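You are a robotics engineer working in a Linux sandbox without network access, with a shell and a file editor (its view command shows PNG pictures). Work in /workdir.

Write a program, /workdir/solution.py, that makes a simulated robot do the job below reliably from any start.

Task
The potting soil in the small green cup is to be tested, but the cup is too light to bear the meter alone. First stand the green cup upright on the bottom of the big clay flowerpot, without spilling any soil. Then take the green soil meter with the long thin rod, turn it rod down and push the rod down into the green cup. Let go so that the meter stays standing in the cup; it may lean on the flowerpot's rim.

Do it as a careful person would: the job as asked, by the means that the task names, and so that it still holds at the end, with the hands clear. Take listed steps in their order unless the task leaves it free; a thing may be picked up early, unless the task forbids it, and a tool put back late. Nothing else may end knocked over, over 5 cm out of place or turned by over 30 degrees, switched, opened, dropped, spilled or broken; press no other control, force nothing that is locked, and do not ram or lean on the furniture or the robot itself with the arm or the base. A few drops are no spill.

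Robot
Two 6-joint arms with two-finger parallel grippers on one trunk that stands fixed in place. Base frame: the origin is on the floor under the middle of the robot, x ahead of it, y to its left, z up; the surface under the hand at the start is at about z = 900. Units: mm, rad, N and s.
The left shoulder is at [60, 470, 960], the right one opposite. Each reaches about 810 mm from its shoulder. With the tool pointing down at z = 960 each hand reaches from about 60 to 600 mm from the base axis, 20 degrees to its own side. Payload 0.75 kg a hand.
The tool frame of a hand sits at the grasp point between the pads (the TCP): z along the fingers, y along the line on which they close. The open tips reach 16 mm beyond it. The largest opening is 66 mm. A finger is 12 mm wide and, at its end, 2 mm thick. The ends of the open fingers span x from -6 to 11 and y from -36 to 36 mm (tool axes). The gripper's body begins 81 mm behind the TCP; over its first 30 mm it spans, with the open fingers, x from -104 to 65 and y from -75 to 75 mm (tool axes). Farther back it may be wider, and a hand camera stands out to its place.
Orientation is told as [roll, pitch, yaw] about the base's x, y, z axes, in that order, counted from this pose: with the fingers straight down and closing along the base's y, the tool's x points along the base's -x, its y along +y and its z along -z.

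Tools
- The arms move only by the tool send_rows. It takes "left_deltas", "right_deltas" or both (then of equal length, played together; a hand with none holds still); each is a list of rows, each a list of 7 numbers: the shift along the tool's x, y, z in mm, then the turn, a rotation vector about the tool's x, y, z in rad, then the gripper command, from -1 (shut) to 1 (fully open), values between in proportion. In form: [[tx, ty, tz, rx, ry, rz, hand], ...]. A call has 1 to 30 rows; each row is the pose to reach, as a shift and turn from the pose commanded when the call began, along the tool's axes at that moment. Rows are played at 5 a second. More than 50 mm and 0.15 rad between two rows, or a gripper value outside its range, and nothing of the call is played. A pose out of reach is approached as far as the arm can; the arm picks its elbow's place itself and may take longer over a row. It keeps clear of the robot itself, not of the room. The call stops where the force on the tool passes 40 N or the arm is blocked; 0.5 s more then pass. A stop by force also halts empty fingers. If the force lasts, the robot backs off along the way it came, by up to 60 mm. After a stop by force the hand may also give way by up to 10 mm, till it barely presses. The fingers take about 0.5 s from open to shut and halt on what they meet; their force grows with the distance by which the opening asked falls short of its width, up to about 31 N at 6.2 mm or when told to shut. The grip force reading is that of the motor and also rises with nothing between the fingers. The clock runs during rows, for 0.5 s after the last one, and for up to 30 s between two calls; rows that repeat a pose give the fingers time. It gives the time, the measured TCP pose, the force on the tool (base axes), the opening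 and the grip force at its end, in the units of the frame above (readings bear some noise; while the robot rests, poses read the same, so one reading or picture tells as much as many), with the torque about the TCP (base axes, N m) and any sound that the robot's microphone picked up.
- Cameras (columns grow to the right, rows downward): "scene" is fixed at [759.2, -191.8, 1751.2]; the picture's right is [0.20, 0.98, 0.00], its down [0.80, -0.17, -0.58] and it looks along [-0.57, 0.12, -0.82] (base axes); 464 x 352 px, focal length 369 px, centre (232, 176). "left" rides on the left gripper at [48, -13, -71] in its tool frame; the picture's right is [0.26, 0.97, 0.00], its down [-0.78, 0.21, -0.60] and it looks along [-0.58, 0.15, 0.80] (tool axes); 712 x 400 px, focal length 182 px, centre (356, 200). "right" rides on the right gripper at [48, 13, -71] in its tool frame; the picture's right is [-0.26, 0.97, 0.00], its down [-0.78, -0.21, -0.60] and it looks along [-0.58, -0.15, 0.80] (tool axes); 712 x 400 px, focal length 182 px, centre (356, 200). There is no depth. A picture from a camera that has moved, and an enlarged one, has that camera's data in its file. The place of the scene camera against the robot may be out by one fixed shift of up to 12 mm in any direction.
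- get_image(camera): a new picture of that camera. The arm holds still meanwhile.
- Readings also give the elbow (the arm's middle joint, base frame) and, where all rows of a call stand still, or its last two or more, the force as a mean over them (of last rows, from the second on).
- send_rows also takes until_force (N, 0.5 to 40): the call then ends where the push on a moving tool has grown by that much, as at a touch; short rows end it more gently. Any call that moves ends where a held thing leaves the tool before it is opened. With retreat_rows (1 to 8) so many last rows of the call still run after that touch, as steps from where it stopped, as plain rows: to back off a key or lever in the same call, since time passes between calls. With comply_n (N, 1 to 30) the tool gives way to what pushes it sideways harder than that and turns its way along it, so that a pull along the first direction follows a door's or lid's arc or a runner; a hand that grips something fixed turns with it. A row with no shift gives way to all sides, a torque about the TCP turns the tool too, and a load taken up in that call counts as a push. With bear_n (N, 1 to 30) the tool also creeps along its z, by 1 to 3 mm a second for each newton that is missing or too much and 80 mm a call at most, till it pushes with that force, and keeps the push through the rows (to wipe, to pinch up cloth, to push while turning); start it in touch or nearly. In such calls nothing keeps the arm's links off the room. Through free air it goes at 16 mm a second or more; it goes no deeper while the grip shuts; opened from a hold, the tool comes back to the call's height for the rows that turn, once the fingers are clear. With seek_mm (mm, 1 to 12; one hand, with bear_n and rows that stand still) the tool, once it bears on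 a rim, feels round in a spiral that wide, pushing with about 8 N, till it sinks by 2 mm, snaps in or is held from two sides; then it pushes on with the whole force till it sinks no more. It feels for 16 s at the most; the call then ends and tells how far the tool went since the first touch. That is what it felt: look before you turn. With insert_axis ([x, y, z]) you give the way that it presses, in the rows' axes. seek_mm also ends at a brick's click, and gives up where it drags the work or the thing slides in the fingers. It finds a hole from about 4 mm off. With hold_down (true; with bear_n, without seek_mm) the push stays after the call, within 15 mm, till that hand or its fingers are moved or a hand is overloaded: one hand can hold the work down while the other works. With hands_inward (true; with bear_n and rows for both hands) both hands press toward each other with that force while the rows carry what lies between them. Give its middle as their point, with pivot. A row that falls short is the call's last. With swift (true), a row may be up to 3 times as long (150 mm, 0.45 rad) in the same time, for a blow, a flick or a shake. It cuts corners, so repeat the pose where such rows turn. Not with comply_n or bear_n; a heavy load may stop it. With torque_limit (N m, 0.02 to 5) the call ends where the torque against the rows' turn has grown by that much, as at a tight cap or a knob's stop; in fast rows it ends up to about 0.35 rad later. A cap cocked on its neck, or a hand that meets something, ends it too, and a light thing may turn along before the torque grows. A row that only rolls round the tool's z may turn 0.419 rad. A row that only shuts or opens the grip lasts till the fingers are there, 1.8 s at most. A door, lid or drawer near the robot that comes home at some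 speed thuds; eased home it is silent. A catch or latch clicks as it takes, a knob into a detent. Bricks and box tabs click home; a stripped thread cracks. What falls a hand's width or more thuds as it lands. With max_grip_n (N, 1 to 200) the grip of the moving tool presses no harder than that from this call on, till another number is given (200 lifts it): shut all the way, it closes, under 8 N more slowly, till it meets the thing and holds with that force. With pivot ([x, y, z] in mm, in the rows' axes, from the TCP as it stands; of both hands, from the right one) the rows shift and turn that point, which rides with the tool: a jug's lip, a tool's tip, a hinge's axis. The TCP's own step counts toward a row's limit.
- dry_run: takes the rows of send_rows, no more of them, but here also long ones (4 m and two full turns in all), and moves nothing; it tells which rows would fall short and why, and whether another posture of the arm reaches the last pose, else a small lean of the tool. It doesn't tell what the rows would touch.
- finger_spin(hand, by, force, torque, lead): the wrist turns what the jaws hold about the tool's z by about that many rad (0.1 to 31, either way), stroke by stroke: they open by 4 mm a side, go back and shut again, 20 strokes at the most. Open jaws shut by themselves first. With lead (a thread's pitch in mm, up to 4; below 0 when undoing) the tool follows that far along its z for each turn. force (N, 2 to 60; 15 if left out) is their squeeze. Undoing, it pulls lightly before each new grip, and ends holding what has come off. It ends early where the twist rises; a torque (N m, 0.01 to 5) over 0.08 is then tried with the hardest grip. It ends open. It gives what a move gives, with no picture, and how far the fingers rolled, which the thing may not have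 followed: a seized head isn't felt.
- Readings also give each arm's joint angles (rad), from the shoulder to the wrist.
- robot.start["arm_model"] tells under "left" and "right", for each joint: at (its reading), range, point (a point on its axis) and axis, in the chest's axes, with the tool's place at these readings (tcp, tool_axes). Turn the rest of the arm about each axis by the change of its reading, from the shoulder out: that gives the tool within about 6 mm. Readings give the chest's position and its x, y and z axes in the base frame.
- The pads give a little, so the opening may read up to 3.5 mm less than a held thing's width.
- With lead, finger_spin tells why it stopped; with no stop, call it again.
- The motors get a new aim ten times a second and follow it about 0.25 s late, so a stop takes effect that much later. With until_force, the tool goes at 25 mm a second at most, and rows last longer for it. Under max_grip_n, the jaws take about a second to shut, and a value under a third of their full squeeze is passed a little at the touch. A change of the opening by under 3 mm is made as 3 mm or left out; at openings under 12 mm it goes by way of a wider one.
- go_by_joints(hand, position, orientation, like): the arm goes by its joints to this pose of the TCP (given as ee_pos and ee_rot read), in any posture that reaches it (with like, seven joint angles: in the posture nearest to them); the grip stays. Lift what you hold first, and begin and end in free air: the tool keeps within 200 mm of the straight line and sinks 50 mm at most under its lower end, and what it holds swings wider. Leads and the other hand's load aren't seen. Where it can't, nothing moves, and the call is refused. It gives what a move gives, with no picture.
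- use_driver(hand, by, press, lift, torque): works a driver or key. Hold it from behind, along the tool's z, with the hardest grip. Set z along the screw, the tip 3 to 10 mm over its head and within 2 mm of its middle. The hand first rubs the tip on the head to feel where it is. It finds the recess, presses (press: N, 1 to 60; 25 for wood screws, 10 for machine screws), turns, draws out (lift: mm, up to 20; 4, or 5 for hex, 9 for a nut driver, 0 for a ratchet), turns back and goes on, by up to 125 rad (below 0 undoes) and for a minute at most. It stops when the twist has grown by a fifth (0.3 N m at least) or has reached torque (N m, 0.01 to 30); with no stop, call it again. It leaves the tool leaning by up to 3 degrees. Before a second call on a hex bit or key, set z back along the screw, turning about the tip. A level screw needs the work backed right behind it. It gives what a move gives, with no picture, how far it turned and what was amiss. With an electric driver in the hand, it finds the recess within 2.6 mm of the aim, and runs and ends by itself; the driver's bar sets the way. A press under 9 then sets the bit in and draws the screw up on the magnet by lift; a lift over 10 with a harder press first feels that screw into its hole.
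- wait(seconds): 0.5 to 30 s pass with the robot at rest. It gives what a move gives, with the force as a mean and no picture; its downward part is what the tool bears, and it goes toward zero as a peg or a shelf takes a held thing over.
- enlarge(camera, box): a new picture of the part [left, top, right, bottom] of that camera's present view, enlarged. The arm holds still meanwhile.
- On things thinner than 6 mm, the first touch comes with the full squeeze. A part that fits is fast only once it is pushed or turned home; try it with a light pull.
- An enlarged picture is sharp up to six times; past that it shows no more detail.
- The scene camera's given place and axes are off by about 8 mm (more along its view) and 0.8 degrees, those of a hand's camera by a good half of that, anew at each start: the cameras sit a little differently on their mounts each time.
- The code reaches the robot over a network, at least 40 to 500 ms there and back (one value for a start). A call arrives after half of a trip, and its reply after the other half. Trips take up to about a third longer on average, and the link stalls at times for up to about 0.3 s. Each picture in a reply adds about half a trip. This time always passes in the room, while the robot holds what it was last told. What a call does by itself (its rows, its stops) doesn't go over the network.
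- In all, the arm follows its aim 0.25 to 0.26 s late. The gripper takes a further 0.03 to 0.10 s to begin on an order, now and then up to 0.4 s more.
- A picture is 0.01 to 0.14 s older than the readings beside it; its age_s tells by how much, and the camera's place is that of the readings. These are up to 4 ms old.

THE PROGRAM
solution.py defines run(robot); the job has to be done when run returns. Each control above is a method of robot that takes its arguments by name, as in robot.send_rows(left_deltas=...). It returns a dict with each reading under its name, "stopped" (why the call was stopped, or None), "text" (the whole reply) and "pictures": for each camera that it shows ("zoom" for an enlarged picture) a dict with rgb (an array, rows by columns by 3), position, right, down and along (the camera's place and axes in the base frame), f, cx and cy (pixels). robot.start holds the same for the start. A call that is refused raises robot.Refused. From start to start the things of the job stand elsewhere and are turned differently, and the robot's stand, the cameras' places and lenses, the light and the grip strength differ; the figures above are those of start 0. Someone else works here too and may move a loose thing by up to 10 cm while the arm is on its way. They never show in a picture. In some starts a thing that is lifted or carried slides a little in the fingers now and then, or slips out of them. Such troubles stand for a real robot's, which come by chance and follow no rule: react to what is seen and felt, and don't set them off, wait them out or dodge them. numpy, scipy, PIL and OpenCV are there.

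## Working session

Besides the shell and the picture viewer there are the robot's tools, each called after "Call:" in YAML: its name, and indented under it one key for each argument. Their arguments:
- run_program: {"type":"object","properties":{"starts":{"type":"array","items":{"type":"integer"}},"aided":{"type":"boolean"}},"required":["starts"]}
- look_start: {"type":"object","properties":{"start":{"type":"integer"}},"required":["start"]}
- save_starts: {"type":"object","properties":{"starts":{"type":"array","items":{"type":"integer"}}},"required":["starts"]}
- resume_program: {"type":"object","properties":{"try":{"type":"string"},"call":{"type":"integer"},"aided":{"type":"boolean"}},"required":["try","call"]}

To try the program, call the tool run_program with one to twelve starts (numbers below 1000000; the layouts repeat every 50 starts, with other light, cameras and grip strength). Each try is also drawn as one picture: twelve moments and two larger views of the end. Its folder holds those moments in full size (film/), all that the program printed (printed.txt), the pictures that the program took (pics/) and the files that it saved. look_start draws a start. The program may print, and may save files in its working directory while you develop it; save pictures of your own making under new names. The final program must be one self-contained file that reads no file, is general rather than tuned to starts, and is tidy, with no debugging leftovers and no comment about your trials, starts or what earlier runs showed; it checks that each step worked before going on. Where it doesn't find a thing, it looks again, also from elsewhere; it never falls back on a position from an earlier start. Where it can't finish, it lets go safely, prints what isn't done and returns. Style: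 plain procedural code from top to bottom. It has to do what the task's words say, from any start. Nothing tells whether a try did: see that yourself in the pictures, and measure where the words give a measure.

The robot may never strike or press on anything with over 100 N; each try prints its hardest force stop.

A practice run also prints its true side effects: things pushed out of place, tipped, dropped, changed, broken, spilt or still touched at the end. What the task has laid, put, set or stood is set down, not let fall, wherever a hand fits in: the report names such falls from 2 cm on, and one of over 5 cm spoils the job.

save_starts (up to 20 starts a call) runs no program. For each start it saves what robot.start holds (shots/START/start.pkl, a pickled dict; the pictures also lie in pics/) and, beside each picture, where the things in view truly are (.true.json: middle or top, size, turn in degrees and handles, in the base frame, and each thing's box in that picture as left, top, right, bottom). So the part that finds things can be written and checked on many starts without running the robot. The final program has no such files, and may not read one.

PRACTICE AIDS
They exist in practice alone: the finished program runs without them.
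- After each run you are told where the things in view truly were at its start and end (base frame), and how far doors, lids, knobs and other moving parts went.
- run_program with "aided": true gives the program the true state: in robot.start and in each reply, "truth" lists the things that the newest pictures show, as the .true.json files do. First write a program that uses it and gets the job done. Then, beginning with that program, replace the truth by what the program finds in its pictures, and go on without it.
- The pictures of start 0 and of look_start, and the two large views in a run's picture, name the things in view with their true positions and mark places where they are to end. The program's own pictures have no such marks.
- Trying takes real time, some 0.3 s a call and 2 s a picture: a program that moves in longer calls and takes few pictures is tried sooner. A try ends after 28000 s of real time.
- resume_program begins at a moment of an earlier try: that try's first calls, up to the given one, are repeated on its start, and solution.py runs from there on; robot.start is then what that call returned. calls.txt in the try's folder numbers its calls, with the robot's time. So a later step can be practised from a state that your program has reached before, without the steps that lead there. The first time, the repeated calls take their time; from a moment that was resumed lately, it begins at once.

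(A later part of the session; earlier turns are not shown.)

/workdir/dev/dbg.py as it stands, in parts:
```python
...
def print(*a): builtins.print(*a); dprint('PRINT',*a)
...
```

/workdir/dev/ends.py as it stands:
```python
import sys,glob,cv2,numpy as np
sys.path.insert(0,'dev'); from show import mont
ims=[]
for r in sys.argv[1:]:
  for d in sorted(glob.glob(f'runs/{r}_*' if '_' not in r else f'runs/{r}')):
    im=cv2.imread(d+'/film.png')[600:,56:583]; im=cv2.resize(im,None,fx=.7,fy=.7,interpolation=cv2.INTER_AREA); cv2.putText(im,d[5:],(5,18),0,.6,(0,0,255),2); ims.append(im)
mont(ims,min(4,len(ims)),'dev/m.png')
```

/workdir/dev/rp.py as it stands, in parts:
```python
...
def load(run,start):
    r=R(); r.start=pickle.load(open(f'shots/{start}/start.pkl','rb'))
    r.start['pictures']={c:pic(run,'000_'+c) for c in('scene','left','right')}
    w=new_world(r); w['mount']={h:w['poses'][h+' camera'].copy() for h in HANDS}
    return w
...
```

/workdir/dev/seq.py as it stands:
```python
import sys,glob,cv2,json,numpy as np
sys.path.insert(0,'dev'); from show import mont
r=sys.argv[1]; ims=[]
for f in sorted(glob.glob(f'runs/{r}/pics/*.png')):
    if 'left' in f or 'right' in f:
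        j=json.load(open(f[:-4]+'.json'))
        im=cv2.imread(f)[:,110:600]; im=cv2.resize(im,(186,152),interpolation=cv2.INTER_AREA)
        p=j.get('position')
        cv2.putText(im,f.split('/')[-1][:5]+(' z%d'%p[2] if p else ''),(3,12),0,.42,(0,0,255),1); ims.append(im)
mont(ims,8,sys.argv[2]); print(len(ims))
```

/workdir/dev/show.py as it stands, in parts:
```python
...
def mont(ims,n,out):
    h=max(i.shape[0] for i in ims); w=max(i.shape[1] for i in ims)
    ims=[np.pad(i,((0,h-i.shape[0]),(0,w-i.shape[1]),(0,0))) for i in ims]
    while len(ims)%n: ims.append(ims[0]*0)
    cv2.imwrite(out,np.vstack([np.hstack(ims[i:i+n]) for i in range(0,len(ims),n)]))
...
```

```bash
cd /workdir && python3 dev/ends.py 030; python3 dev/seq.py 030_start817 dev/m40.png; python3 dev/seq.py 030_start821 dev/m48.png; python3 - <<'E'
import cv2,numpy as np
a=cv2.imread('dev/m40.png');b=cv2.imread('dev/m48.png'); im=np.vstack([a,b]); cv2.imwrite('dev/m40.png',cv2.resize(im,None,fx=.85,fy=.85,interpolation=cv2.INTER_AREA))
E
```

```text
46
42
```

View /workdir/dev/m.png

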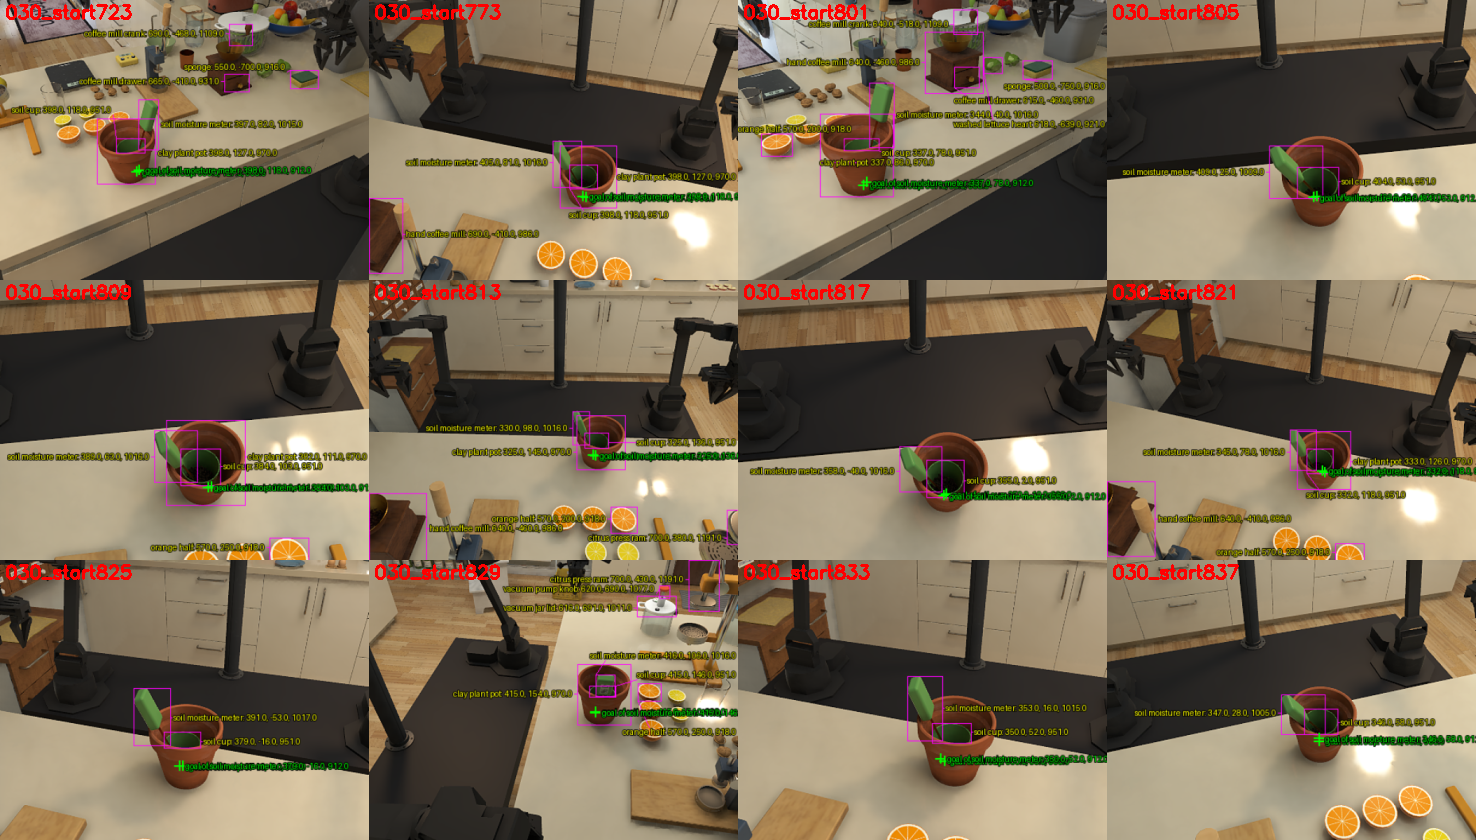

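View /workdir/dev/m40.png

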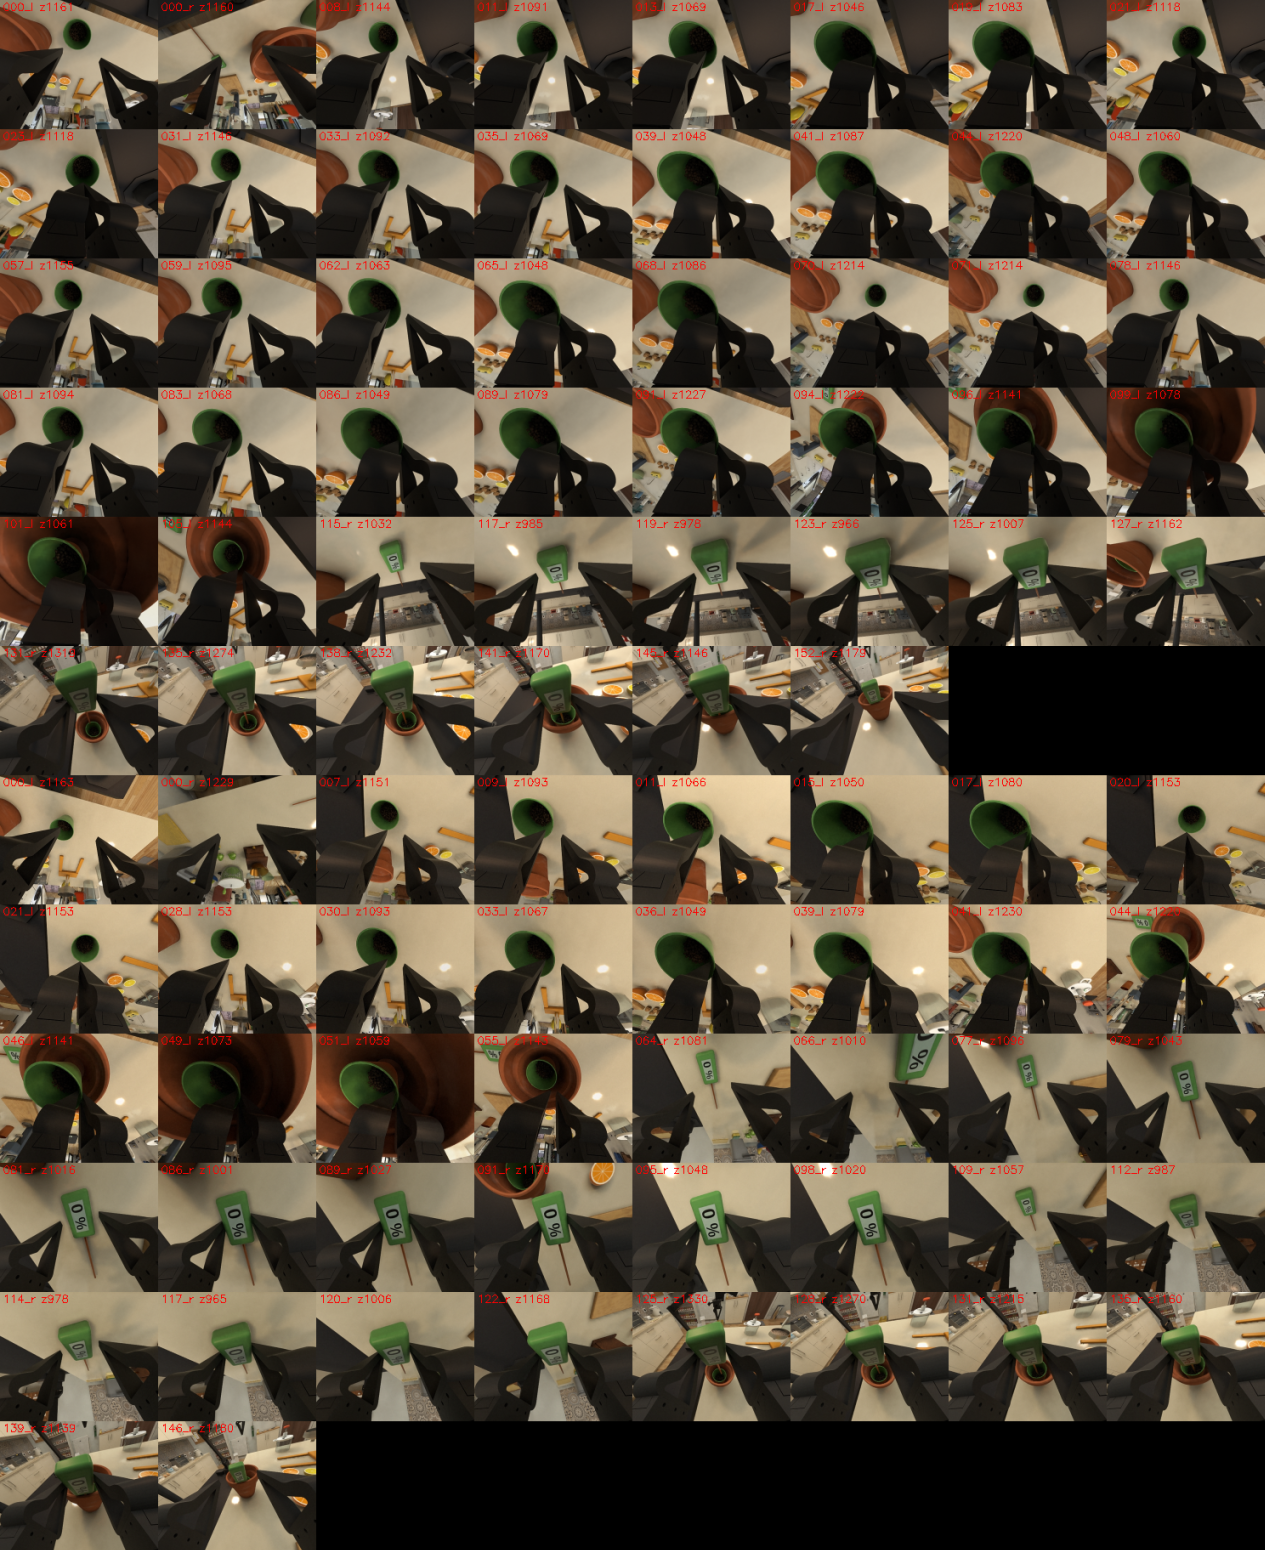

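Call:
run_program:
  starts: [900,904,908,914,918,922,926,930,934,938,942,946]

```text
start 900: the program ran to its end; ended at 101 s after 73 calls; force stops 0; side effects: none; picture: runs/031_start900/film.png
truly, at the start (base frame, mm): soil cup middle [277.0, 301.0, 943.0], turned 93.0 degrees; soil moisture meter middle [388.0, -206.0, 911.0], turned -39.0 degrees; soil cup top [277.0, 301.0, 904.0], turned 93.0 degrees; orange half middle [570.0, 200.0, 918.0], turned -90.0 degrees; clay plant pot middle [350.0, 60.0, 970.0], turned -90.0 degrees; coffee mill crank middle [640.0, -518.0, 1109.0], turned to -0.0 degrees (shut 0.0, open 360.0); orange half middle [570.0, 115.0, 918.0], turned -90.0 degrees; lever citrus press middle [690.0, 380.0, 1077.0], turned -90.0 degrees; coffee mill drawer middle [615.0, -460.0, 931.0], slid to 0.0 (shut 0.0, open 75.0); hand coffee mill middle [640.0, -460.0, 986.0], turned -90.0 degrees; vacuum jar lid middle [616.0, 641.0, 1011.0], turned to 0.0 degrees (shut 0.0, open 100.0); orange half middle [570.0, 30.0, 918.0], turned -90.0 degrees; washed lettuce heart middle [618.0, -639.0, 921.0], turned -90.0 degrees; vacuum storage jar middle [626.0, 640.0, 951.0], turned -90.0 degrees; juice glass middle [770.0, 200.0, 948.0], turned -90.0 degrees
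truly, at the end (base frame, mm): soil cup middle [350.0, 52.0, 951.0], turned -142.0 degrees; clay pot top [350.0, 60.0, 908.0], turned -90.0 degrees; soil moisture meter middle [366.0, 10.0, 1017.0], turned 111.0 degrees; soil cup top [350.0, 52.0, 912.0], turned -142.0 degrees; coffee mill crank middle [640.0, -518.0, 1109.0], turned to -0.0 degrees (shut 0.0, open 360.0); vacuum pump knob middle [620.0, 640.0, 1077.0], slid to -0.0 (shut 0.0, open 30.0); vacuum jar lid middle [616.0, 641.0, 1011.0], turned to 0.0 degrees (shut 0.0, open 100.0); coffee mill drawer middle [615.0, -460.0, 931.0], slid to 0.0 (shut 0.0, open 75.0); hand coffee mill middle [640.0, -460.0, 986.0], turned -90.0 degrees; sponge middle [500.0, -750.0, 916.0]; washed lettuce heart middle [618.0, -639.0, 921.0], turned -90.0 degrees; vacuum storage jar middle [626.0, 640.0, 951.0], turned -90.0 degrees; orange half middle [570.0, 200.0, 918.0], turned -90.0 degrees
truly, parts that move: coffee mill crank turns from 0 (shut) to 360 (open) degrees: -0 at the start, -0 to -0 on the way, -0 at the end; coffee mill drawer slides from 0 (shut) to 75 (open) mm: 0 at the start, 0 to 0 on the way, 0 at the end; vacuum jar lid turns from 0 (shut) to 100 (open) degrees: 0 at the start, 0 to 0 on the way, 0 at the end; nut cracker ram slides from 0 (shut) to 47 (open) mm: 0.1 at the start, 0.1 to 0.1 on the way, 0.1 at the end; vacuum pump knob slides from 0 (shut) to 30 (open) mm: -0 at the start, -0 to -0 on the way, -0 at the end; nut cracker lever turns from 0 (shut) to 90 (open) degrees: 0.1 at the start, 0.1 to 0.1 on the way, 0.1 at the end; vacuum release key slides from 0 (shut) to 3 (open) mm: -0 at the start, -0 to -0 on the way, -0 at the end; citrus press ram slides from 0 (shut) to 90 (open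) mm: 0 at the start, 0 to 0 on the way, 0 at the end
Done: the cup stands in the flowerpot, and the meter stands in the cup

start 904: the program ran to its end; ended at 200 s after 122 calls; force stops 0; side effects: none; picture: runs/031_start904/film.png
truly, at the start (base frame, mm): soil cup middle [366.0, 249.0, 943.0], turned -8.0 degrees; clay pot top [350.0, 10.0, 908.0], turned -90.0 degrees; soil moisture meter middle [357.0, -192.0, 911.0], turned 159.0 degrees; soil cup top [366.0, 249.0, 904.0], turned -8.0 degrees; clay plant pot middle [350.0, 10.0, 970.0], turned -90.0 degrees; orange half middle [570.0, -20.0, 918.0], turned -90.0 degrees; orange half middle [570.0, 150.0, 918.0], turned -90.0 degrees; orange half middle [570.0, 65.0, 918.0], turned -90.0 degrees; lemon half middle [660.0, 150.0, 914.0], turned -90.0 degrees; citrus press ram middle [700.0, 330.0, 1191.0], slid to 0.0 (shut 0.0, open 90.0); lemon half middle [660.0, 65.0, 914.0], turned -90.0 degrees; nut cracker ram middle [700.0, -230.0, 1035.0], slid to 0.1 (shut 0.0, open 47.0)
truly, at the end (base frame, mm): soil cup middle [354.0, 2.0, 951.0], turned -46.0 degrees; clay pot top [350.0, 10.0, 908.0], turned -90.0 degrees; soil moisture meter middle [363.0, -37.0, 1016.0], turned 101.0 degrees; soil cup top [354.0, 2.0, 912.0], turned -46.0 degrees; coffee mill crank middle [640.0, -568.0, 1109.0], turned to -0.0 degrees (shut 0.0, open 360.0); coffee mill drawer middle [615.0, -510.0, 931.0], slid to 0.0 (shut 0.0, open 75.0); hand coffee mill middle [640.0, -510.0, 986.0], turned -90.0 degrees; washed lettuce heart middle [618.0, -689.0, 921.0], turned -90.0 degrees; nut cracker lever middle [694.0, -260.0, 1152.0], turned to 0.1 degrees (shut 0.0, open 90.0)
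truly, parts that move: citrus press ram slides from 0 (shut) to 90 (open) mm: 0 at the start, 0 to 0 on the way, 0 at the end; nut cracker ram slides from 0 (shut) to 47 (open) mm: 0.1 at the start, 0.1 to 0.1 on the way, 0.1 at the end; coffee mill drawer slides from 0 (shut) to 75 (open) mm: 0 at the start, 0 to 0 on the way, 0 at the end; nut cracker lever turns from 0 (shut) to 90 (open) degrees: 0.1 at the start, 0.1 to 0.1 on the way, 0.1 at the end; vacuum pump knob slides from 0 (shut) to 30 (open) mm: -0 at the start, -0 to -0 on the way, -0 at the end; vacuum jar lid turns from 0 (shut) to 100 (open) degrees: 0 at the start, 0 to 0 on the way, 0 at the end; vacuum release key slides from 0 (shut) to 3 (open) mm: -0 at the start, -0 to -0 on the way, -0 at the end; coffee mill crank turns from 0 (shut) to 360 (open) degrees: -0 at the start, -0 to -0 on the way, -0 at the end
Done: the cup stands in the flowerpot, and the meter stands in the cup

start 908: the program ran to its end; ended at 180 s after 127 calls; force stops 0; side effects: none; picture: runs/031_start908/film.png
truly, at the start (base frame, mm): soil cup middle [415.0, 225.0, 943.0], turned -161.0 degrees; clay pot top [333.0, 40.0, 908.0], turned 92.0 degrees; soil moisture meter middle [366.0, -236.0, 911.0], turned -102.0 degrees; clay plant pot middle [333.0, 40.0, 970.0], turned 92.0 degrees; orange half middle [570.0, 200.0, 918.0], turned -90.0 degrees; orange half middle [570.0, 30.0, 918.0], turned -90.0 degrees; lemon half middle [660.0, 200.0, 914.0], turned -90.0 degrees; lemon half middle [660.0, 115.0, 914.0], turned -90.0 degrees; lever citrus press middle [690.0, 380.0, 1077.0], turned -90.0 degrees; nut cracker ram middle [700.0, -180.0, 1035.0], slid to 0.1 (shut 0.0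, open 47.0); lever nut cracker middle [650.0, -180.0, 985.0], turned -90.0 degrees; nut cracker lever middle [694.0, -210.0, 1152.0], turned to 0.1 degrees (shut 0.0, open 90.0)
truly, at the end (base frame, mm): soil cup middle [334.0, 32.0, 951.0], turned 144.0 degrees; clay pot top [333.0, 40.0, 908.0], turned 92.0 degrees; soil moisture meter middle [340.0, -9.0, 1017.0], turned 99.0 degrees; soil cup top [334.0, 32.0, 912.0], turned 144.0 degrees; coffee mill crank middle [640.0, -518.0, 1109.0], turned to -0.0 degrees (shut 0.0, open 360.0); coffee mill drawer middle [615.0, -460.0, 931.0], slid to 0.0 (shut 0.0, open 75.0); vacuum jar lid middle [616.0, 641.0, 1011.0], turned to 0.0 degrees (shut 0.0, open 100.0); hand coffee mill middle [640.0, -460.0, 986.0], turned -90.0 degrees; washed lettuce heart middle [618.0, -639.0, 921.0], turned -90.0 degrees; vacuum storage jar middle [626.0, 640.0, 951.0], turned -90.0 degrees
truly, parts that move: nut cracker ram slides from 0 (shut) to 47 (open) mm: 0.1 at the start, 0.1 to 0.1 on the way, 0.1 at the end; nut cracker lever turns from 0 (shut) to 90 (open) degrees: 0.1 at the start, 0.1 to 0.1 on the way, 0.1 at the end; coffee mill drawer slides from 0 (shut) to 75 (open) mm: 0 at the start, 0 to 0 on the way, 0 at the end; vacuum release key slides from 0 (shut) to 3 (open) mm: -0 at the start, -0 to -0 on the way, -0 at the end; citrus press ram slides from 0 (shut) to 90 (open) mm: 0 at the start, 0 to 0 on the way, 0 at the end; citrus press lever turns from 0 (shut) to 95 (open) degrees: 0 at the start, 0 to 0 on the way, 0 at the end; coffee mill crank turns from 0 (shut) to 360 (open) degrees: -0 at the start, -0 to -0 on the way, -0 at the end; vacuum jar lid turns from 0 (shut) to 100 (open) degrees: 0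 at the start, 0 to 0 on the way, 0 at the end
Done: the cup stands in the flowerpot, and the meter stands in the cup

start 914: the program ran to its end; ended at 130 s after 77 calls; force stops 0; side effects: none; picture: runs/031_start914/film.png
truly, at the start (base frame, mm): soil cup middle [436.0, 194.0, 943.0], turned 97.0 degrees; soil moisture meter middle [356.0, -216.0, 911.0], turned -166.0 degrees; clay plant pot middle [350.0, 10.0, 970.0], turned -90.0 degrees; orange half middle [570.0, -20.0, 918.0], turned -90.0 degrees; vacuum pump knob middle [620.0, 590.0, 1077.0], slid to -0.0 (shut 0.0, open 30.0); vacuum jar lid middle [616.0, 591.0, 1011.0], turned to 0.0 degrees (shut 0.0, open 100.0); orange half middle [570.0, 65.0, 918.0], turned -90.0 degrees; vacuum storage jar middle [626.0, 590.0, 951.0], turned -90.0 degrees; orange half middle [570.0, 150.0, 918.0], turned -90.0 degrees; lemon half middle [660.0, 65.0, 914.0], turned -90.0 degrees
truly, at the end (base frame, mm): soil cup middle [355.0, 4.0, 951.0], turned 63.0 degrees; clay pot top [350.0, 10.0, 908.0], turned -90.0 degrees; soil moisture meter middle [363.0, -36.0, 1016.0], turned 99.0 degrees; soil cup top [355.0, 4.0, 912.0], turned 63.0 degrees; coffee mill crank middle [640.0, -568.0, 1109.0], turned to -0.0 degrees (shut 0.0, open 360.0); vacuum jar lid middle [616.0, 591.0, 1011.0], turned to 0.0 degrees (shut 0.0, open 100.0); coffee mill drawer middle [615.0, -510.0, 931.0], slid to 0.0 (shut 0.0, open 75.0); hand coffee mill middle [640.0, -510.0, 986.0], turned -90.0 degrees; vacuum storage jar middle [626.0, 590.0, 951.0], turned -90.0 degrees; citrus press ram middle [700.0, 330.0, 1191.0], slid to 0.0 (shut 0.0, open 90.0)
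truly, parts that move: vacuum pump knob slides from 0 (shut) to 30 (open) mm: -0 at the start, -0 to -0 on the way, -0 at the end; vacuum jar lid turns from 0 (shut) to 100 (open) degrees: 0 at the start, 0 to 0 on the way, 0 at the end; coffee mill drawer slides from 0 (shut) to 75 (open) mm: 0 at the start, 0 to 0 on the way, 0 at the end; nut cracker lever turns from 0 (shut) to 90 (open) degrees: 0.1 at the start, 0.1 to 0.1 on the way, 0.1 at the end; citrus press ram slides from 0 (shut) to 90 (open) mm: 0 at the start, 0 to 0 on the way, 0 at the end; vacuum release key slides from 0 (shut) to 3 (open) mm: -0 at the start, -0 to -0 on the way, -0 at the end; citrus press lever turns from 0 (shut) to 95 (open) degrees: 0 at the start, 0 to 0 on the way, 0 at the end; nut cracker ram slides from 0 (shut) to 47 (open) mm: 0.1 at the start, 0.1 to 0.1 on the way, 0.1 at the end
Done: the cup stands in the flowerpot, and the meter stands in the cup

start 918: the program ran to its end; ended at 138 s after 100 calls; force stops 0; side effects: none; picture: runs/031_start918/film.png
truly, at the start (base frame, mm): soil cup middle [309.0, 246.0, 943.0], turned -162.0 degrees; clay pot top [350.0, 60.0, 908.0], turned -90.0 degrees; soil moisture meter middle [347.0, -97.0, 911.0], turned -15.0 degrees; soil cup top [309.0, 246.0, 904.0], turned -162.0 degrees; clay plant pot middle [350.0, 60.0, 970.0], turned -90.0 degrees; orange half middle [570.0, 30.0, 918.0], turned -90.0 degrees; orange half middle [570.0, 115.0, 918.0], turned -90.0 degrees; orange half middle [570.0, 200.0, 918.0], turned -90.0 degrees; citrus press ram middle [700.0, 380.0, 1191.0], slid to 0.0 (shut 0.0, open 90.0); lemon half middle [660.0, 115.0, 914.0], turned -90.0 degrees; nut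 cracker ram middle [700.0, -180.0, 1035.0], slid to 0.1 (shut 0.0, open 47.0); lever nut cracker middle [650.0, -180.0, 985.0], turned -90.0 degrees; nut cracker lever middle [694.0, -210.0, 1152.0], turned to 0.1 degrees (shut 0.0, open 90.0)
truly, at the end (base frame, mm): soil cup middle [351.0, 52.0, 951.0], turned -136.0 degrees; clay pot top [350.0, 60.0, 908.0], turned -90.0 degrees; soil moisture meter middle [441.0, -45.0, 911.0], turned -10.0 degrees; soil cup top [351.0, 52.0, 912.0], turned -136.0 degrees; coffee mill crank middle [640.0, -518.0, 1109.0], turned to -0.0 degrees (shut 0.0, open 360.0); vacuum release key middle [605.0, 600.0, 1017.0], slid to -0.0 (shut 0.0, open 3.0); vacuum pump knob middle [620.0, 640.0, 1077.0], slid to -0.0 (shut 0.0, open 30.0); coffee mill drawer middle [615.0, -460.0, 931.0], slid to 0.0 (shut 0.0, open 75.0); hand coffee mill middle [640.0, -460.0, 986.0], turned -90.0 degrees; vacuum jar lid middle [616.0, 641.0, 1011.0], turned to 0.0 degrees (shut 0.0, open 100.0); sponge middle [500.0, -750.0, 916.0]; washed lettuce heart middle [618.0, -639.0, 921.0], turned -90.0 degrees; vacuum storage jar middle [626.0, 640.0, 951.0], turned -90.0 degrees; orange half middle [570.0, 200.0, 918.0], turned -90.0 degrees; clay plant pot middle [350.0, 60.0, 970.0], turned -90.0 degrees
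truly, parts that move: citrus press ram slides from 0 (shut) to 90 (open) mm: 0 at the start, 0 to 0 on the way, 0 at the end; nut cracker ram slides from 0 (shut) to 47 (open) mm: 0.1 at the start, 0.1 to 0.1 on the way, 0.1 at the end; nut cracker lever turns from 0 (shut) to 90 (open) degrees: 0.1 at the start, 0.1 to 0.1 on the way, 0.1 at the end; coffee mill drawer slides from 0 (shut) to 75 (open) mm: 0 at the start, 0 to 0 on the way, 0 at the end; vacuum release key slides from 0 (shut) to 3 (open) mm: -0 at the start, -0 to -0 on the way, -0 at the end; vacuum jar lid turns from 0 (shut) to 100 (open) degrees: 0 at the start, 0 to 0 on the way, 0 at the end; vacuum pump knob slides from 0 (shut) to 30 (open) mm: -0 at the start, -0 to -0 on the way, -0 at the end; coffee mill crank turns from 0 (shut) to 360 (open) degrees: -0 at the start, -0 to -0 on the way, -0 at the end
Not done: the cup is in the flowerpot, but the meter wasn't seen to stand in it

start 922: the program ran to its end; ended at 103 s after 72 calls; force stops 0; side effects: none; picture: runs/031_start922/film.png
truly, at the start (base frame, mm): soil cup middle [420.0, 370.0, 943.0], turned -28.0 degrees; clay pot top [478.0, 204.0, 908.0], turned 100.0 degrees; soil moisture meter middle [365.0, -162.0, 911.0], turned -48.0 degrees; soil cup top [420.0, 370.0, 904.0], turned -28.0 degrees; clay plant pot middle [478.0, 204.0, 970.0], turned 100.0 degrees; coffee mill crank middle [690.0, -468.0, 1109.0], turned to -0.0 degrees (shut 0.0, open 360.0); orange half middle [620.0, 250.0, 918.0], turned -90.0 degrees; sponge middle [550.0, -700.0, 916.0]; orange half middle [620.0, 165.0, 918.0], turned -90.0 degrees; coffee mill drawer middle [665.0, -410.0, 931.0], slid to 0.0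 (shut 0.0, open 75.0); hand coffee mill middle [690.0, -410.0, 986.0], turned -90.0 degrees
truly, at the end (base frame, mm): soil cup middle [480.0, 197.0, 951.0], turned -72.0 degrees; clay pot top [478.0, 204.0, 908.0], turned 100.0 degrees; soil moisture meter middle [467.0, 166.0, 1012.0], turned 69.0 degrees; soil cup top [480.0, 197.0, 912.0], turned -72.0 degrees; clay plant pot middle [478.0, 204.0, 970.0], turned 100.0 degrees; coffee mill crank middle [690.0, -468.0, 1109.0], turned to -0.0 degrees (shut 0.0, open 360.0); sponge middle [550.0, -700.0, 916.0]; vacuum release key middle [655.0, 650.0, 1017.0], slid to -0.0 (shut 0.0, open 3.0); coffee mill drawer middle [665.0, -410.0, 931.0], slid to 0.0 (shut 0.0, open 75.0); hand coffee mill middle [690.0, -410.0, 986.0], turned -90.0 degrees; vacuum pump knob middle [670.0, 690.0, 1077.0], slid to -0.0 (shut 0.0, open 30.0); washed lettuce heart middle [668.0, -589.0, 921.0], turned -90.0 degrees
truly, parts that move: coffee mill crank turns from 0 (shut) to 360 (open) degrees: -0 at the start, -0 to -0 on the way, -0 at the end; coffee mill drawer slides from 0 (shut) to 75 (open) mm: 0 at the start, 0 to 0 on the way, 0 at the end; baking unit top drawer slides from 0 (shut) to 405 (open) mm: 0 at the start, 0 to 0 on the way, 0 at the end; vacuum jar lid turns from 0 (shut) to 100 (open) degrees: 0 at the start, 0 to 0 on the way, 0 at the end; vacuum release key slides from 0 (shut) to 3 (open) mm: -0 at the start, -0 to -0 on the way, -0 at the end; vacuum pump knob slides from 0 (shut) to 30 (open) mm: -0 at the start, -0 to -0 on the way, -0 at the end; citrus press ram slides from 0 (shut) to 90 (open) mm: 0 at the start, 0 to 0 on the way, 0 at the end; nut cracker ram slides from 0 (shut) to 47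 (open) mm: 0.1 at the start, 0.1 to 0.1 on the way, 0.1 at the end
Done: the cup stands in the flowerpot, and the meter stands in the cup

start 926: the program ran to its end; ended at 109 s after 80 calls; force stops 0; side effects: none; picture: runs/031_start926/film.png
truly, at the start (base frame, mm): soil cup middle [392.0, 398.0, 943.0], turned -173.0 degrees; soil moisture meter middle [377.0, -141.0, 911.0], turned -175.0 degrees; soil cup top [392.0, 398.0, 904.0], turned -173.0 degrees; coffee mill crank middle [690.0, -468.0, 1109.0], turned to -0.0 degrees (shut 0.0, open 360.0); clay plant pot middle [400.0, 110.0, 970.0], turned -90.0 degrees; sponge middle [550.0, -700.0, 916.0]; coffee mill drawer middle [665.0, -410.0, 931.0], slid to 0.0 (shut 0.0, open 75.0); citrus press ram middle [750.0, 430.0, 1191.0], slid to 0.0 (shut 0.0, open 90.0); vacuum release key middle [655.0, 650.0, 1017.0], slid to -0.0 (shut 0.0, open 3.0); hand coffee mill middle [690.0, -410.0, 986.0], turned -90.0 degrees; orange half middle [620.0, 250.0, 918.0], turned -90.0 degrees; washed lettuce heart middle [668.0, -589.0, 921.0], turned -90.0 degrees
truly, at the end (base frame, mm): soil cup middle [399.0, 102.0, 951.0], turned 175.0 degrees; clay pot top [400.0, 110.0, 908.0], turned -90.0 degrees; soil moisture meter middle [399.0, 63.0, 1016.0], turned 94.0 degrees; soil cup top [399.0, 102.0, 912.0], turned 175.0 degrees; coffee mill crank middle [690.0, -468.0, 1109.0], turned to -0.0 degrees (shut 0.0, open 360.0); sponge middle [550.0, -700.0, 916.0]; clay plant pot middle [400.0, 110.0, 970.0], turned -90.0 degrees; vacuum release key middle [655.0, 650.0, 1017.0], slid to -0.0 (shut 0.0, open 3.0); coffee mill drawer middle [665.0, -410.0, 931.0], slid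 to 0.0 (shut 0.0, open 75.0); vacuum pump knob middle [670.0, 690.0, 1077.0], slid to -0.0 (shut 0.0, open 30.0); hand coffee mill middle [690.0, -410.0, 986.0], turned -90.0 degrees
truly, parts that move: coffee mill crank turns from 0 (shut) to 360 (open) degrees: -0 at the start, -0 to -0 on the way, -0 at the end; coffee mill drawer slides from 0 (shut) to 75 (open) mm: 0 at the start, 0 to 0 on the way, 0 at the end; citrus press ram slides from 0 (shut) to 90 (open) mm: 0 at the start, 0 to 0 on the way, 0 at the end; vacuum release key slides from 0 (shut) to 3 (open) mm: -0 at the start, -0 to -0 on the way, -0 at the end; vacuum pump knob slides from 0 (shut) to 30 (open) mm: -0 at the start, -0 to -0 on the way, -0 at the end; vacuum jar lid turns from 0 (shut) to 100 (open) degrees: 0 at the start, 0 to 0 on the way, 0 at the end; citrus press lever turns from 0 (shut) to 95 (open) degrees: 0 at the start, 0 to 0 on the way, 0 at the end; nut cracker ram slides from 0 (shut) to 47 (open) mm: 0.1 at the start, 0.1 to 0.1 on the way, 0.1 at the end
Done: the cup stands in the flowerpot, and the meter stands in the cup

start 930: the program ran to its end; ended at 111 s after 70 calls; force stops 0; side effects: none; picture: runs/031_start930/film.png
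truly, at the start (base frame, mm): soil cup middle [360.0, 198.0, 943.0], turned 99.0 degrees; soil moisture meter middle [419.0, -216.0, 911.0], turned -65.0 degrees; soil cup top [360.0, 198.0, 904.0], turned 99.0 degrees; clay plant pot middle [337.0, 8.0, 970.0], turned -87.0 degrees; orange half middle [620.0, 150.0, 918.0], turned -90.0 degrees; orange half middle [620.0, 65.0, 918.0], turned -90.0 degrees; orange half middle [620.0, -20.0, 918.0], turned -90.0 degrees; lemon half middle [710.0, 150.0, 914.0], turned -90.0 degrees; baking unit top drawer middle [476.0, 380.0, 708.0], slid to 0.0 (shut 0.0, open 405.0); citrus press ram middle [750.0, 330.0, 1191.0], slid to 0.0 (shut 0.0, open 90.0); lemon half middle [710.0, 65.0, 914.0], turned -90.0 degrees
truly, at the end (base frame, mm): soil cup middle [339.0, 0.0, 951.0], turned 72.0 degrees; clay pot top [337.0, 8.0, 908.0], turned -87.0 degrees; soil moisture meter middle [348.0, -36.0, 1016.0], turned 100.0 degrees; soil cup top [339.0, 0.0, 912.0], turned 72.0 degrees; coffee mill crank middle [690.0, -568.0, 1109.0], turned to -0.0 degrees (shut 0.0, open 360.0); coffee mill drawer middle [665.0, -510.0, 931.0], slid to 0.0 (shut 0.0, open 75.0); hand coffee mill middle [690.0, -510.0, 986.0], turned -90.0 degrees
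truly, parts that move: baking unit top drawer slides from 0 (shut) to 405 (open) mm: 0 at the start, 0 to 0 on the way, 0 at the end; citrus press ram slides from 0 (shut) to 90 (open) mm: 0 at the start, 0 to 0 on the way, 0 at the end; coffee mill crank turns from 0 (shut) to 360 (open) degrees: -0 at the start, -0 to -0 on the way, -0 at the end; coffee mill drawer slides from 0 (shut) to 75 (open) mm: 0 at the start, 0 to 0 on the way, 0 at the end; vacuum release key slides from 0 (shut) to 3 (open) mm: -0 at the start, -0 to -0 on the way, -0 at the end; nut cracker ram slides from 0 (shut) to 47 (open) mm: 0.1 at the start, 0.1 to 0.1 on the way, 0.1 at the end; nut cracker lever turns from 0 (shut) to 90 (open) degrees: 0.1 at the start, 0.1 to 0.1 on the way, 0.1 at the end; vacuum pump knob slides from 0 (shut) to 30 (open) mm: -0 at the start, -0 to -0 on the way, -0 at the end
Done: the cup stands in the flowerpot, and the meter stands in the cup

start 934: the program ran to its end; ended at 98 s after 70 calls; force stops 0; side effects: none; picture: runs/031_start934/film.png
truly, at the start (base frame, mm): soil cup middle [455.0, 261.0, 943.0], turned -157.0 degrees; soil moisture meter middle [318.0, -217.0, 911.0], turned -96.0 degrees; soil cup top [455.0, 261.0, 904.0], turned -157.0 degrees; clay plant pot middle [350.0, 60.0, 970.0], turned -90.0 degrees; orange half middle [570.0, 30.0, 918.0], turned -90.0 degrees; orange half middle [570.0, 200.0, 918.0], turned -90.0 degrees; orange half middle [570.0, 115.0, 918.0], turned -90.0 degrees; lemon half middle [660.0, 200.0, 914.0], turned -90.0 degrees; nut cracker ram middle [700.0, -180.0, 1035.0], slid to 0.1 (shut 0.0, open 47.0); lever nut cracker middle [650.0, -180.0, 985.0], turned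 -90.0 degrees; nut cracker lever middle [694.0, -210.0, 1152.0], turned to 0.1 degrees (shut 0.0, open 90.0); lemon half middle [660.0, 115.0, 914.0], turned -90.0 degrees
truly, at the end (base frame, mm): soil cup middle [350.0, 52.0, 951.0], turned 139.0 degrees; clay pot top [350.0, 60.0, 908.0], turned -90.0 degrees; soil moisture meter middle [356.0, 16.0, 1015.0], turned 105.0 degrees; soil cup top [350.0, 52.0, 912.0], turned 139.0 degrees; coffee mill crank middle [640.0, -518.0, 1109.0], turned to -0.0 degrees (shut 0.0, open 360.0); vacuum release key middle [605.0, 600.0, 1017.0], slid to -0.0 (shut 0.0, open 3.0); vacuum pump knob middle [620.0, 640.0, 1077.0], slid to -0.0 (shut 0.0, open 30.0); vacuum jar lid middle [616.0, 641.0, 1011.0], turned to 0.0 degrees (shut 0.0, open 100.0); coffee mill drawer middle [615.0, -460.0, 931.0], slid to 0.0 (shut 0.0, open 75.0); hand coffee mill middle [640.0, -460.0, 986.0], turned -90.0 degrees; sponge middle [500.0, -750.0, 916.0]; washed lettuce heart middle [618.0, -639.0, 921.0], turned -90.0 degrees; vacuum storage jar middle [626.0, 640.0, 951.0], turned -90.0 degrees
truly, parts that move: nut cracker ram slides from 0 (shut) to 47 (open) mm: 0.1 at the start, 0.1 to 0.1 on the way, 0.1 at the end; nut cracker lever turns from 0 (shut) to 90 (open) degrees: 0.1 at the start, 0.1 to 0.1 on the way, 0.1 at the end; coffee mill drawer slides from 0 (shut) to 75 (open) mm: 0 at the start, 0 to 0 on the way, 0 at the end; citrus press lever turns from 0 (shut) to 95 (open) degrees: 0 at the start, 0 to 0 on the way, 0 at the end; vacuum jar lid turns from 0 (shut) to 100 (open) degrees: 0 at the start, 0 to 0 on the way, 0 at the end; vacuum release key slides from 0 (shut) to 3 (open) mm: -0 at the start, -0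 to -0 on the way, -0 at the end; vacuum pump knob slides from 0 (shut) to 30 (open) mm: -0 at the start, -0 to -0 on the way, -0 at the end; citrus press ram slides from 0 (shut) to 90 (open) mm: 0 at the start, 0 to 0 on the way, 0 at the end
Done: the cup stands in the flowerpot, and the meter stands in the cup

start 938: the program ran to its end; ended at 142 s after 72 calls; force stops 0; side effects: none; picture: runs/031_start938/film.png
truly, at the start (base frame, mm): soil cup middle [368.0, 236.0, 943.0], turned 150.0 degrees; clay pot top [376.0, -27.0, 908.0], turned -51.0 degrees; soil moisture meter middle [366.0, -221.0, 911.0], turned -176.0 degrees; soil cup top [368.0, 236.0, 904.0], turned 150.0 degrees; clay plant pot middle [376.0, -27.0, 970.0], turned -51.0 degrees; orange half middle [570.0, 150.0, 918.0], turned -90.0 degrees; orange half middle [570.0, 65.0, 918.0], turned -90.0 degrees; orange half middle [570.0, -20.0, 918.0], turned -90.0 degrees; lemon half middle [660.0, 150.0, 914.0], turned -90.0 degrees; lemon half middle [660.0, 65.0, 914.0], turned -90.0 degrees; lever citrus press middle [690.0, 330.0, 1077.0], turned -90.0 degrees
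truly, at the end (base frame, mm): soil cup middle [380.0, -34.0, 951.0], turned 129.0 degrees; clay pot top [376.0, -27.0, 908.0], turned -51.0 degrees; soil moisture meter middle [386.0, -74.0, 1016.0], turned 100.0 degrees; soil cup top [380.0, -34.0, 912.0], turned 129.0 degrees; coffee mill crank middle [640.0, -568.0, 1109.0], turned to -0.0 degrees (shut 0.0, open 360.0); coffee mill drawer middle [615.0, -510.0, 931.0], slid to 0.0 (shut 0.0, open 75.0); hand coffee mill middle [640.0, -510.0, 986.0], turned -90.0 degrees; washed lettuce heart middle [618.0, -689.0, 921.0], turned -90.0 degrees; sponge middle [500.0, -800.0, 916.0]
truly, parts that move: coffee mill drawer slides from 0 (shut) to 75 (open) mm: 0 at the start, 0 to 0 on the way, 0 at the end; nut cracker lever turns from 0 (shut) to 90 (open) degrees: 0.1 at the start, 0.1 to 0.1 on the way, 0.1 at the end; vacuum jar lid turns from 0 (shut) to 100 (open) degrees: 0 at the start, 0 to 0 on the way, 0 at the end; vacuum release key slides from 0 (shut) to 3 (open) mm: -0 at the start, -0 to -0 on the way, -0 at the end; vacuum pump knob slides from 0 (shut) to 30 (open) mm: -0 at the start, -0 to -0 on the way, -0 at the end; citrus press ram slides from 0 (shut) to 90 (open) mm: 0 at the start, 0 to 0 on the way, 0 at the end; nut cracker ram slides from 0 (shut) to 47 (open) mm: 0.1 at the start, 0.1 to 0.1 on the way, 0.1 at the end; coffee mill crank turns from 0 (shut) to 360 (open) degrees: -0 at the start, -0 to -0 on the way, -0 at the end
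Done: the cup stands in the flowerpot, and the meter stands in the cup

start 942: the program ran to its end; ended at 216 s after 134 calls; force stops 0; side effects: none; picture: runs/031_start942/film.png
truly, at the start (base frame, mm): soil cup middle [348.0, 301.0, 943.0], turned -52.0 degrees; clay pot top [319.0, 22.0, 908.0], turned 163.0 degrees; soil moisture meter middle [274.0, -227.0, 911.0], turned 101.0 degrees; soil cup top [348.0, 301.0, 904.0], turned -52.0 degrees; clay plant pot middle [319.0, 22.0, 970.0], turned 163.0 degrees; orange half middle [570.0, -20.0, 918.0], turned -90.0 degrees; orange half middle [570.0, 65.0, 918.0], turned -90.0 degrees; orange half middle [570.0, 150.0, 918.0], turned -90.0 degrees; lemon half middle [660.0, 65.0, 914.0], turned -90.0 degrees; lemon half middle [660.0, 150.0, 914.0], turned -90.0 degrees
truly, at the end (base frame, mm): soil cup middle [324.0, 15.0, 951.0], turned -23.0 degrees; clay pot top [319.0, 22.0, 908.0], turned 163.0 degrees; soil moisture meter middle [267.0, -287.0, 922.0], turned 102.0 degrees; soil cup top [324.0, 15.0, 912.0], turned -23.0 degrees; coffee mill crank middle [640.0, -568.0, 1109.0], turned to -0.0 degrees (shut 0.0, open 360.0); coffee mill drawer middle [615.0, -510.0, 931.0], slid to 0.0 (shut 0.0, open 75.0); hand coffee mill middle [640.0, -510.0, 986.0], turned -90.0 degrees; nut cracker lever middle [694.0, -260.0, 1152.0], turned to 0.1 degrees (shut 0.0, open 90.0)
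truly, parts that move: coffee mill drawer slides from 0 (shut) to 75 (open) mm: 0 at the start, 0 to 0 on the way, 0 at the end; nut cracker lever turns from 0 (shut) to 90 (open) degrees: 0.1 at the start, 0.1 to 0.1 on the way, 0.1 at the end; vacuum jar lid turns from 0 (shut) to 100 (open) degrees: 0 at the start, 0 to 0 on the way, 0 at the end; vacuum pump knob slides from 0 (shut) to 30 (open) mm: -0 at the start, -0 to -0 on the way, -0 at the end; vacuum release key slides from 0 (shut) to 3 (open) mm: -0 at the start, -0 to -0 on the way, -0 at the end; coffee mill crank turns from 0 (shut) to 360 (open) degrees: -0 at the start, -0 to -0 on the way, -0 at the end; nut cracker ram slides from 0 (shut) to 47 (open) mm: 0.1 at the start, 0.1 to 0.1 on the way, 0.1 at the end; citrus press ram slides from 0 (shut) to 90 (open) mm: 0 at the start, 0 to 0 on the way, 0 at the end
Not done: the cup is in the flowerpot, but the meter wasn't seen to stand in it

start 946: the program ran to its end; ended at 126 s after 77 calls; force stops 0; side effects: none; picture: runs/031_start946/film.png
truly, at the start (base frame, mm): soil cup middle [356.0, 162.0, 943.0], turned 65.0 degrees; clay pot top [410.0, 7.0, 908.0], turned -172.0 degrees; soil moisture meter middle [286.0, -249.0, 911.0], turned -117.0 degrees; soil cup top [356.0, 162.0, 904.0], turned 65.0 degrees; clay plant pot middle [410.0, 7.0, 970.0], turned -172.0 degrees; orange half middle [570.0, 100.0, 918.0], turned -90.0 degrees; orange half middle [570.0, 15.0, 918.0], turned -90.0 degrees; orange half middle [570.0, -70.0, 918.0], turned -90.0 degrees; lemon half middle [660.0, 100.0, 914.0], turned -90.0 degrees; lemon half middle [660.0, 15.0, 914.0], turned -90.0 degrees; lever citrus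 press middle [690.0, 280.0, 1077.0], turned -90.0 degrees
truly, at the end (base frame, mm): soil cup middle [417.0, 3.0, 951.0], turned 65.0 degrees; clay pot top [410.0, 7.0, 908.0], turned -172.0 degrees; soil moisture meter middle [418.0, -31.0, 1011.0], turned 90.0 degrees; soil cup top [417.0, 3.0, 912.0], turned 65.0 degrees; coffee mill crank middle [640.0, -618.0, 1109.0], turned to -0.0 degrees (shut 0.0, open 360.0); coffee mill drawer middle [615.0, -560.0, 931.0], slid to 0.0 (shut 0.0, open 75.0); hand coffee mill middle [640.0, -560.0, 986.0], turned -90.0 degrees; nut cracker lever middle [694.0, -310.0, 1152.0], turned to 0.1 degrees (shut 0.0, open 90.0)
truly, parts that move: coffee mill crank turns from 0 (shut) to 360 (open) degrees: -0 at the start, -0 to -0 on the way, -0 at the end; coffee mill drawer slides from 0 (shut) to 75 (open) mm: 0 at the start, 0 to 0 on the way, 0 at the end; nut cracker lever turns from 0 (shut) to 90 (open) degrees: 0.1 at the start, 0.1 to 0.1 on the way, 0.1 at the end; vacuum release key slides from 0 (shut) to 3 (open) mm: -0 at the start, -0 to -0 on the way, -0 at the end; citrus press lever turns from 0 (shut) to 95 (open) degrees: 0 at the start, 0 to 0 on the way, 0 at the end; citrus press ram slides from 0 (shut) to 90 (open) mm: 0 at the start, 0 to 0 on the way, 0 at the end; nut cracker ram slides from 0 (shut) to 47 (open) mm: 0.1 at the start, 0.1 to 0.1 on the way, 0.1 at the end; vacuum pump knob slides from 0 (shut) to 30 (open) mm: -0 at the start, -0 to -0 on the way, -0 at the end
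Done: the cup stands in the flowerpot, and the meter stands in the cup
```

```bash
cd /workdir && cat > dev/seq2.py <<'E'
import sys,glob,cv2,json,numpy as np
sys.path.insert(0,'dev'); from show import mont
r=sys.argv[1]; lo,hi=int(sys.argv[2]),int(sys.argv[3]); ims=[]
for f in sorted(glob.glob(f'runs/{r}/pics/*.png')):
    n=int(f.split('/')[-1][:3])
    if not lo<=n<=hi: continue
    j=json.load(open(f[:-4]+'.json')); im=cv2.imread(f)
    if 'left' in f or 'right' in f: im=im[:,92:620]
    im=cv2.resize(im,(232,176),interpolation=cv2.INTER_AREA)
    cv2.putText(im,f.split('/')[-1][:5]+' z%d'%j['position'][2],(3,12),0,.42,(0,0,255),1); ims.append(im)
mont(ims[:int(sys.argv[5])],6,sys.argv[4]); print(len(ims))
E
ls runs/031_start918/pics | grep png | tr '\n' ' ' | sed 's/.png//g'; echo; ls runs/031_start942/pics | grep png | tr '\n' ' '| sed 's/.png//g'; python3 dev/seq2.py 031_start918 34 999 dev/m.png 18; python3 dev/seq2.py 031_start942 34 999 dev/m40.png 24
```

```text
000_left 000_right 000_scene 001_zoom 002_zoom 003_zoom 004_zoom 008_left 011_left 013_left 017_left 019_left 022_left 023_left 025_zoom 026_zoom 027_zoom 030_left 032_left 035_left 040_left 042_left 045_left 047_left 050_left 052_left 055_left 059_left 063_zoom 064_zoom 065_zoom 068_right 070_right 073_right 076_right 079_right 081_right 082_right 086_zoom 087_zoom 088_zoom 091_right 093_right 096_zoom 097_zoom 098_zoom 100_zoom 101_zoom 102_zoom 103_zoom 105_zoom 106_zoom 107_zoom 108_zoom 109_zoom 110_zoom 111_zoom 112_zoom 113_zoom 115_zoom 116_zoom 117_zoom 118_zoom 119_zoom 
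000_left 000_right 000_scene 001_zoom 002_zoom 003_zoom 004_zoom 008_left 011_left 013_left 020_left 023_left 026_left 028_left 031_left 033_left 036_left 040_left 043_zoom 044_zoom 045_zoom 048_right 050_right 053_right 056_right 059_right 061_right 069_zoom 070_zoom 071_zoom 073_right 076_right 078_zoom 079_zoom 080_zoom 083_right 086_right 088_right 092_right 094_right 097_right 098_right 101_zoom 102_zoom 104_zoom 106_right 108_zoom 110_zoom 111_zoom 113_right 116_right 118_right 120_zoom 121_zoom 123_zoom 126_zoom 129_right 131_right 133_zoom 134_zoom 135_zoom 138_right 140_right 143_zoom 144_zoom 145_zoom 147_right 149_right 152_zoom 153_zoom 154_zoom 156_right 158_right 45
57
```

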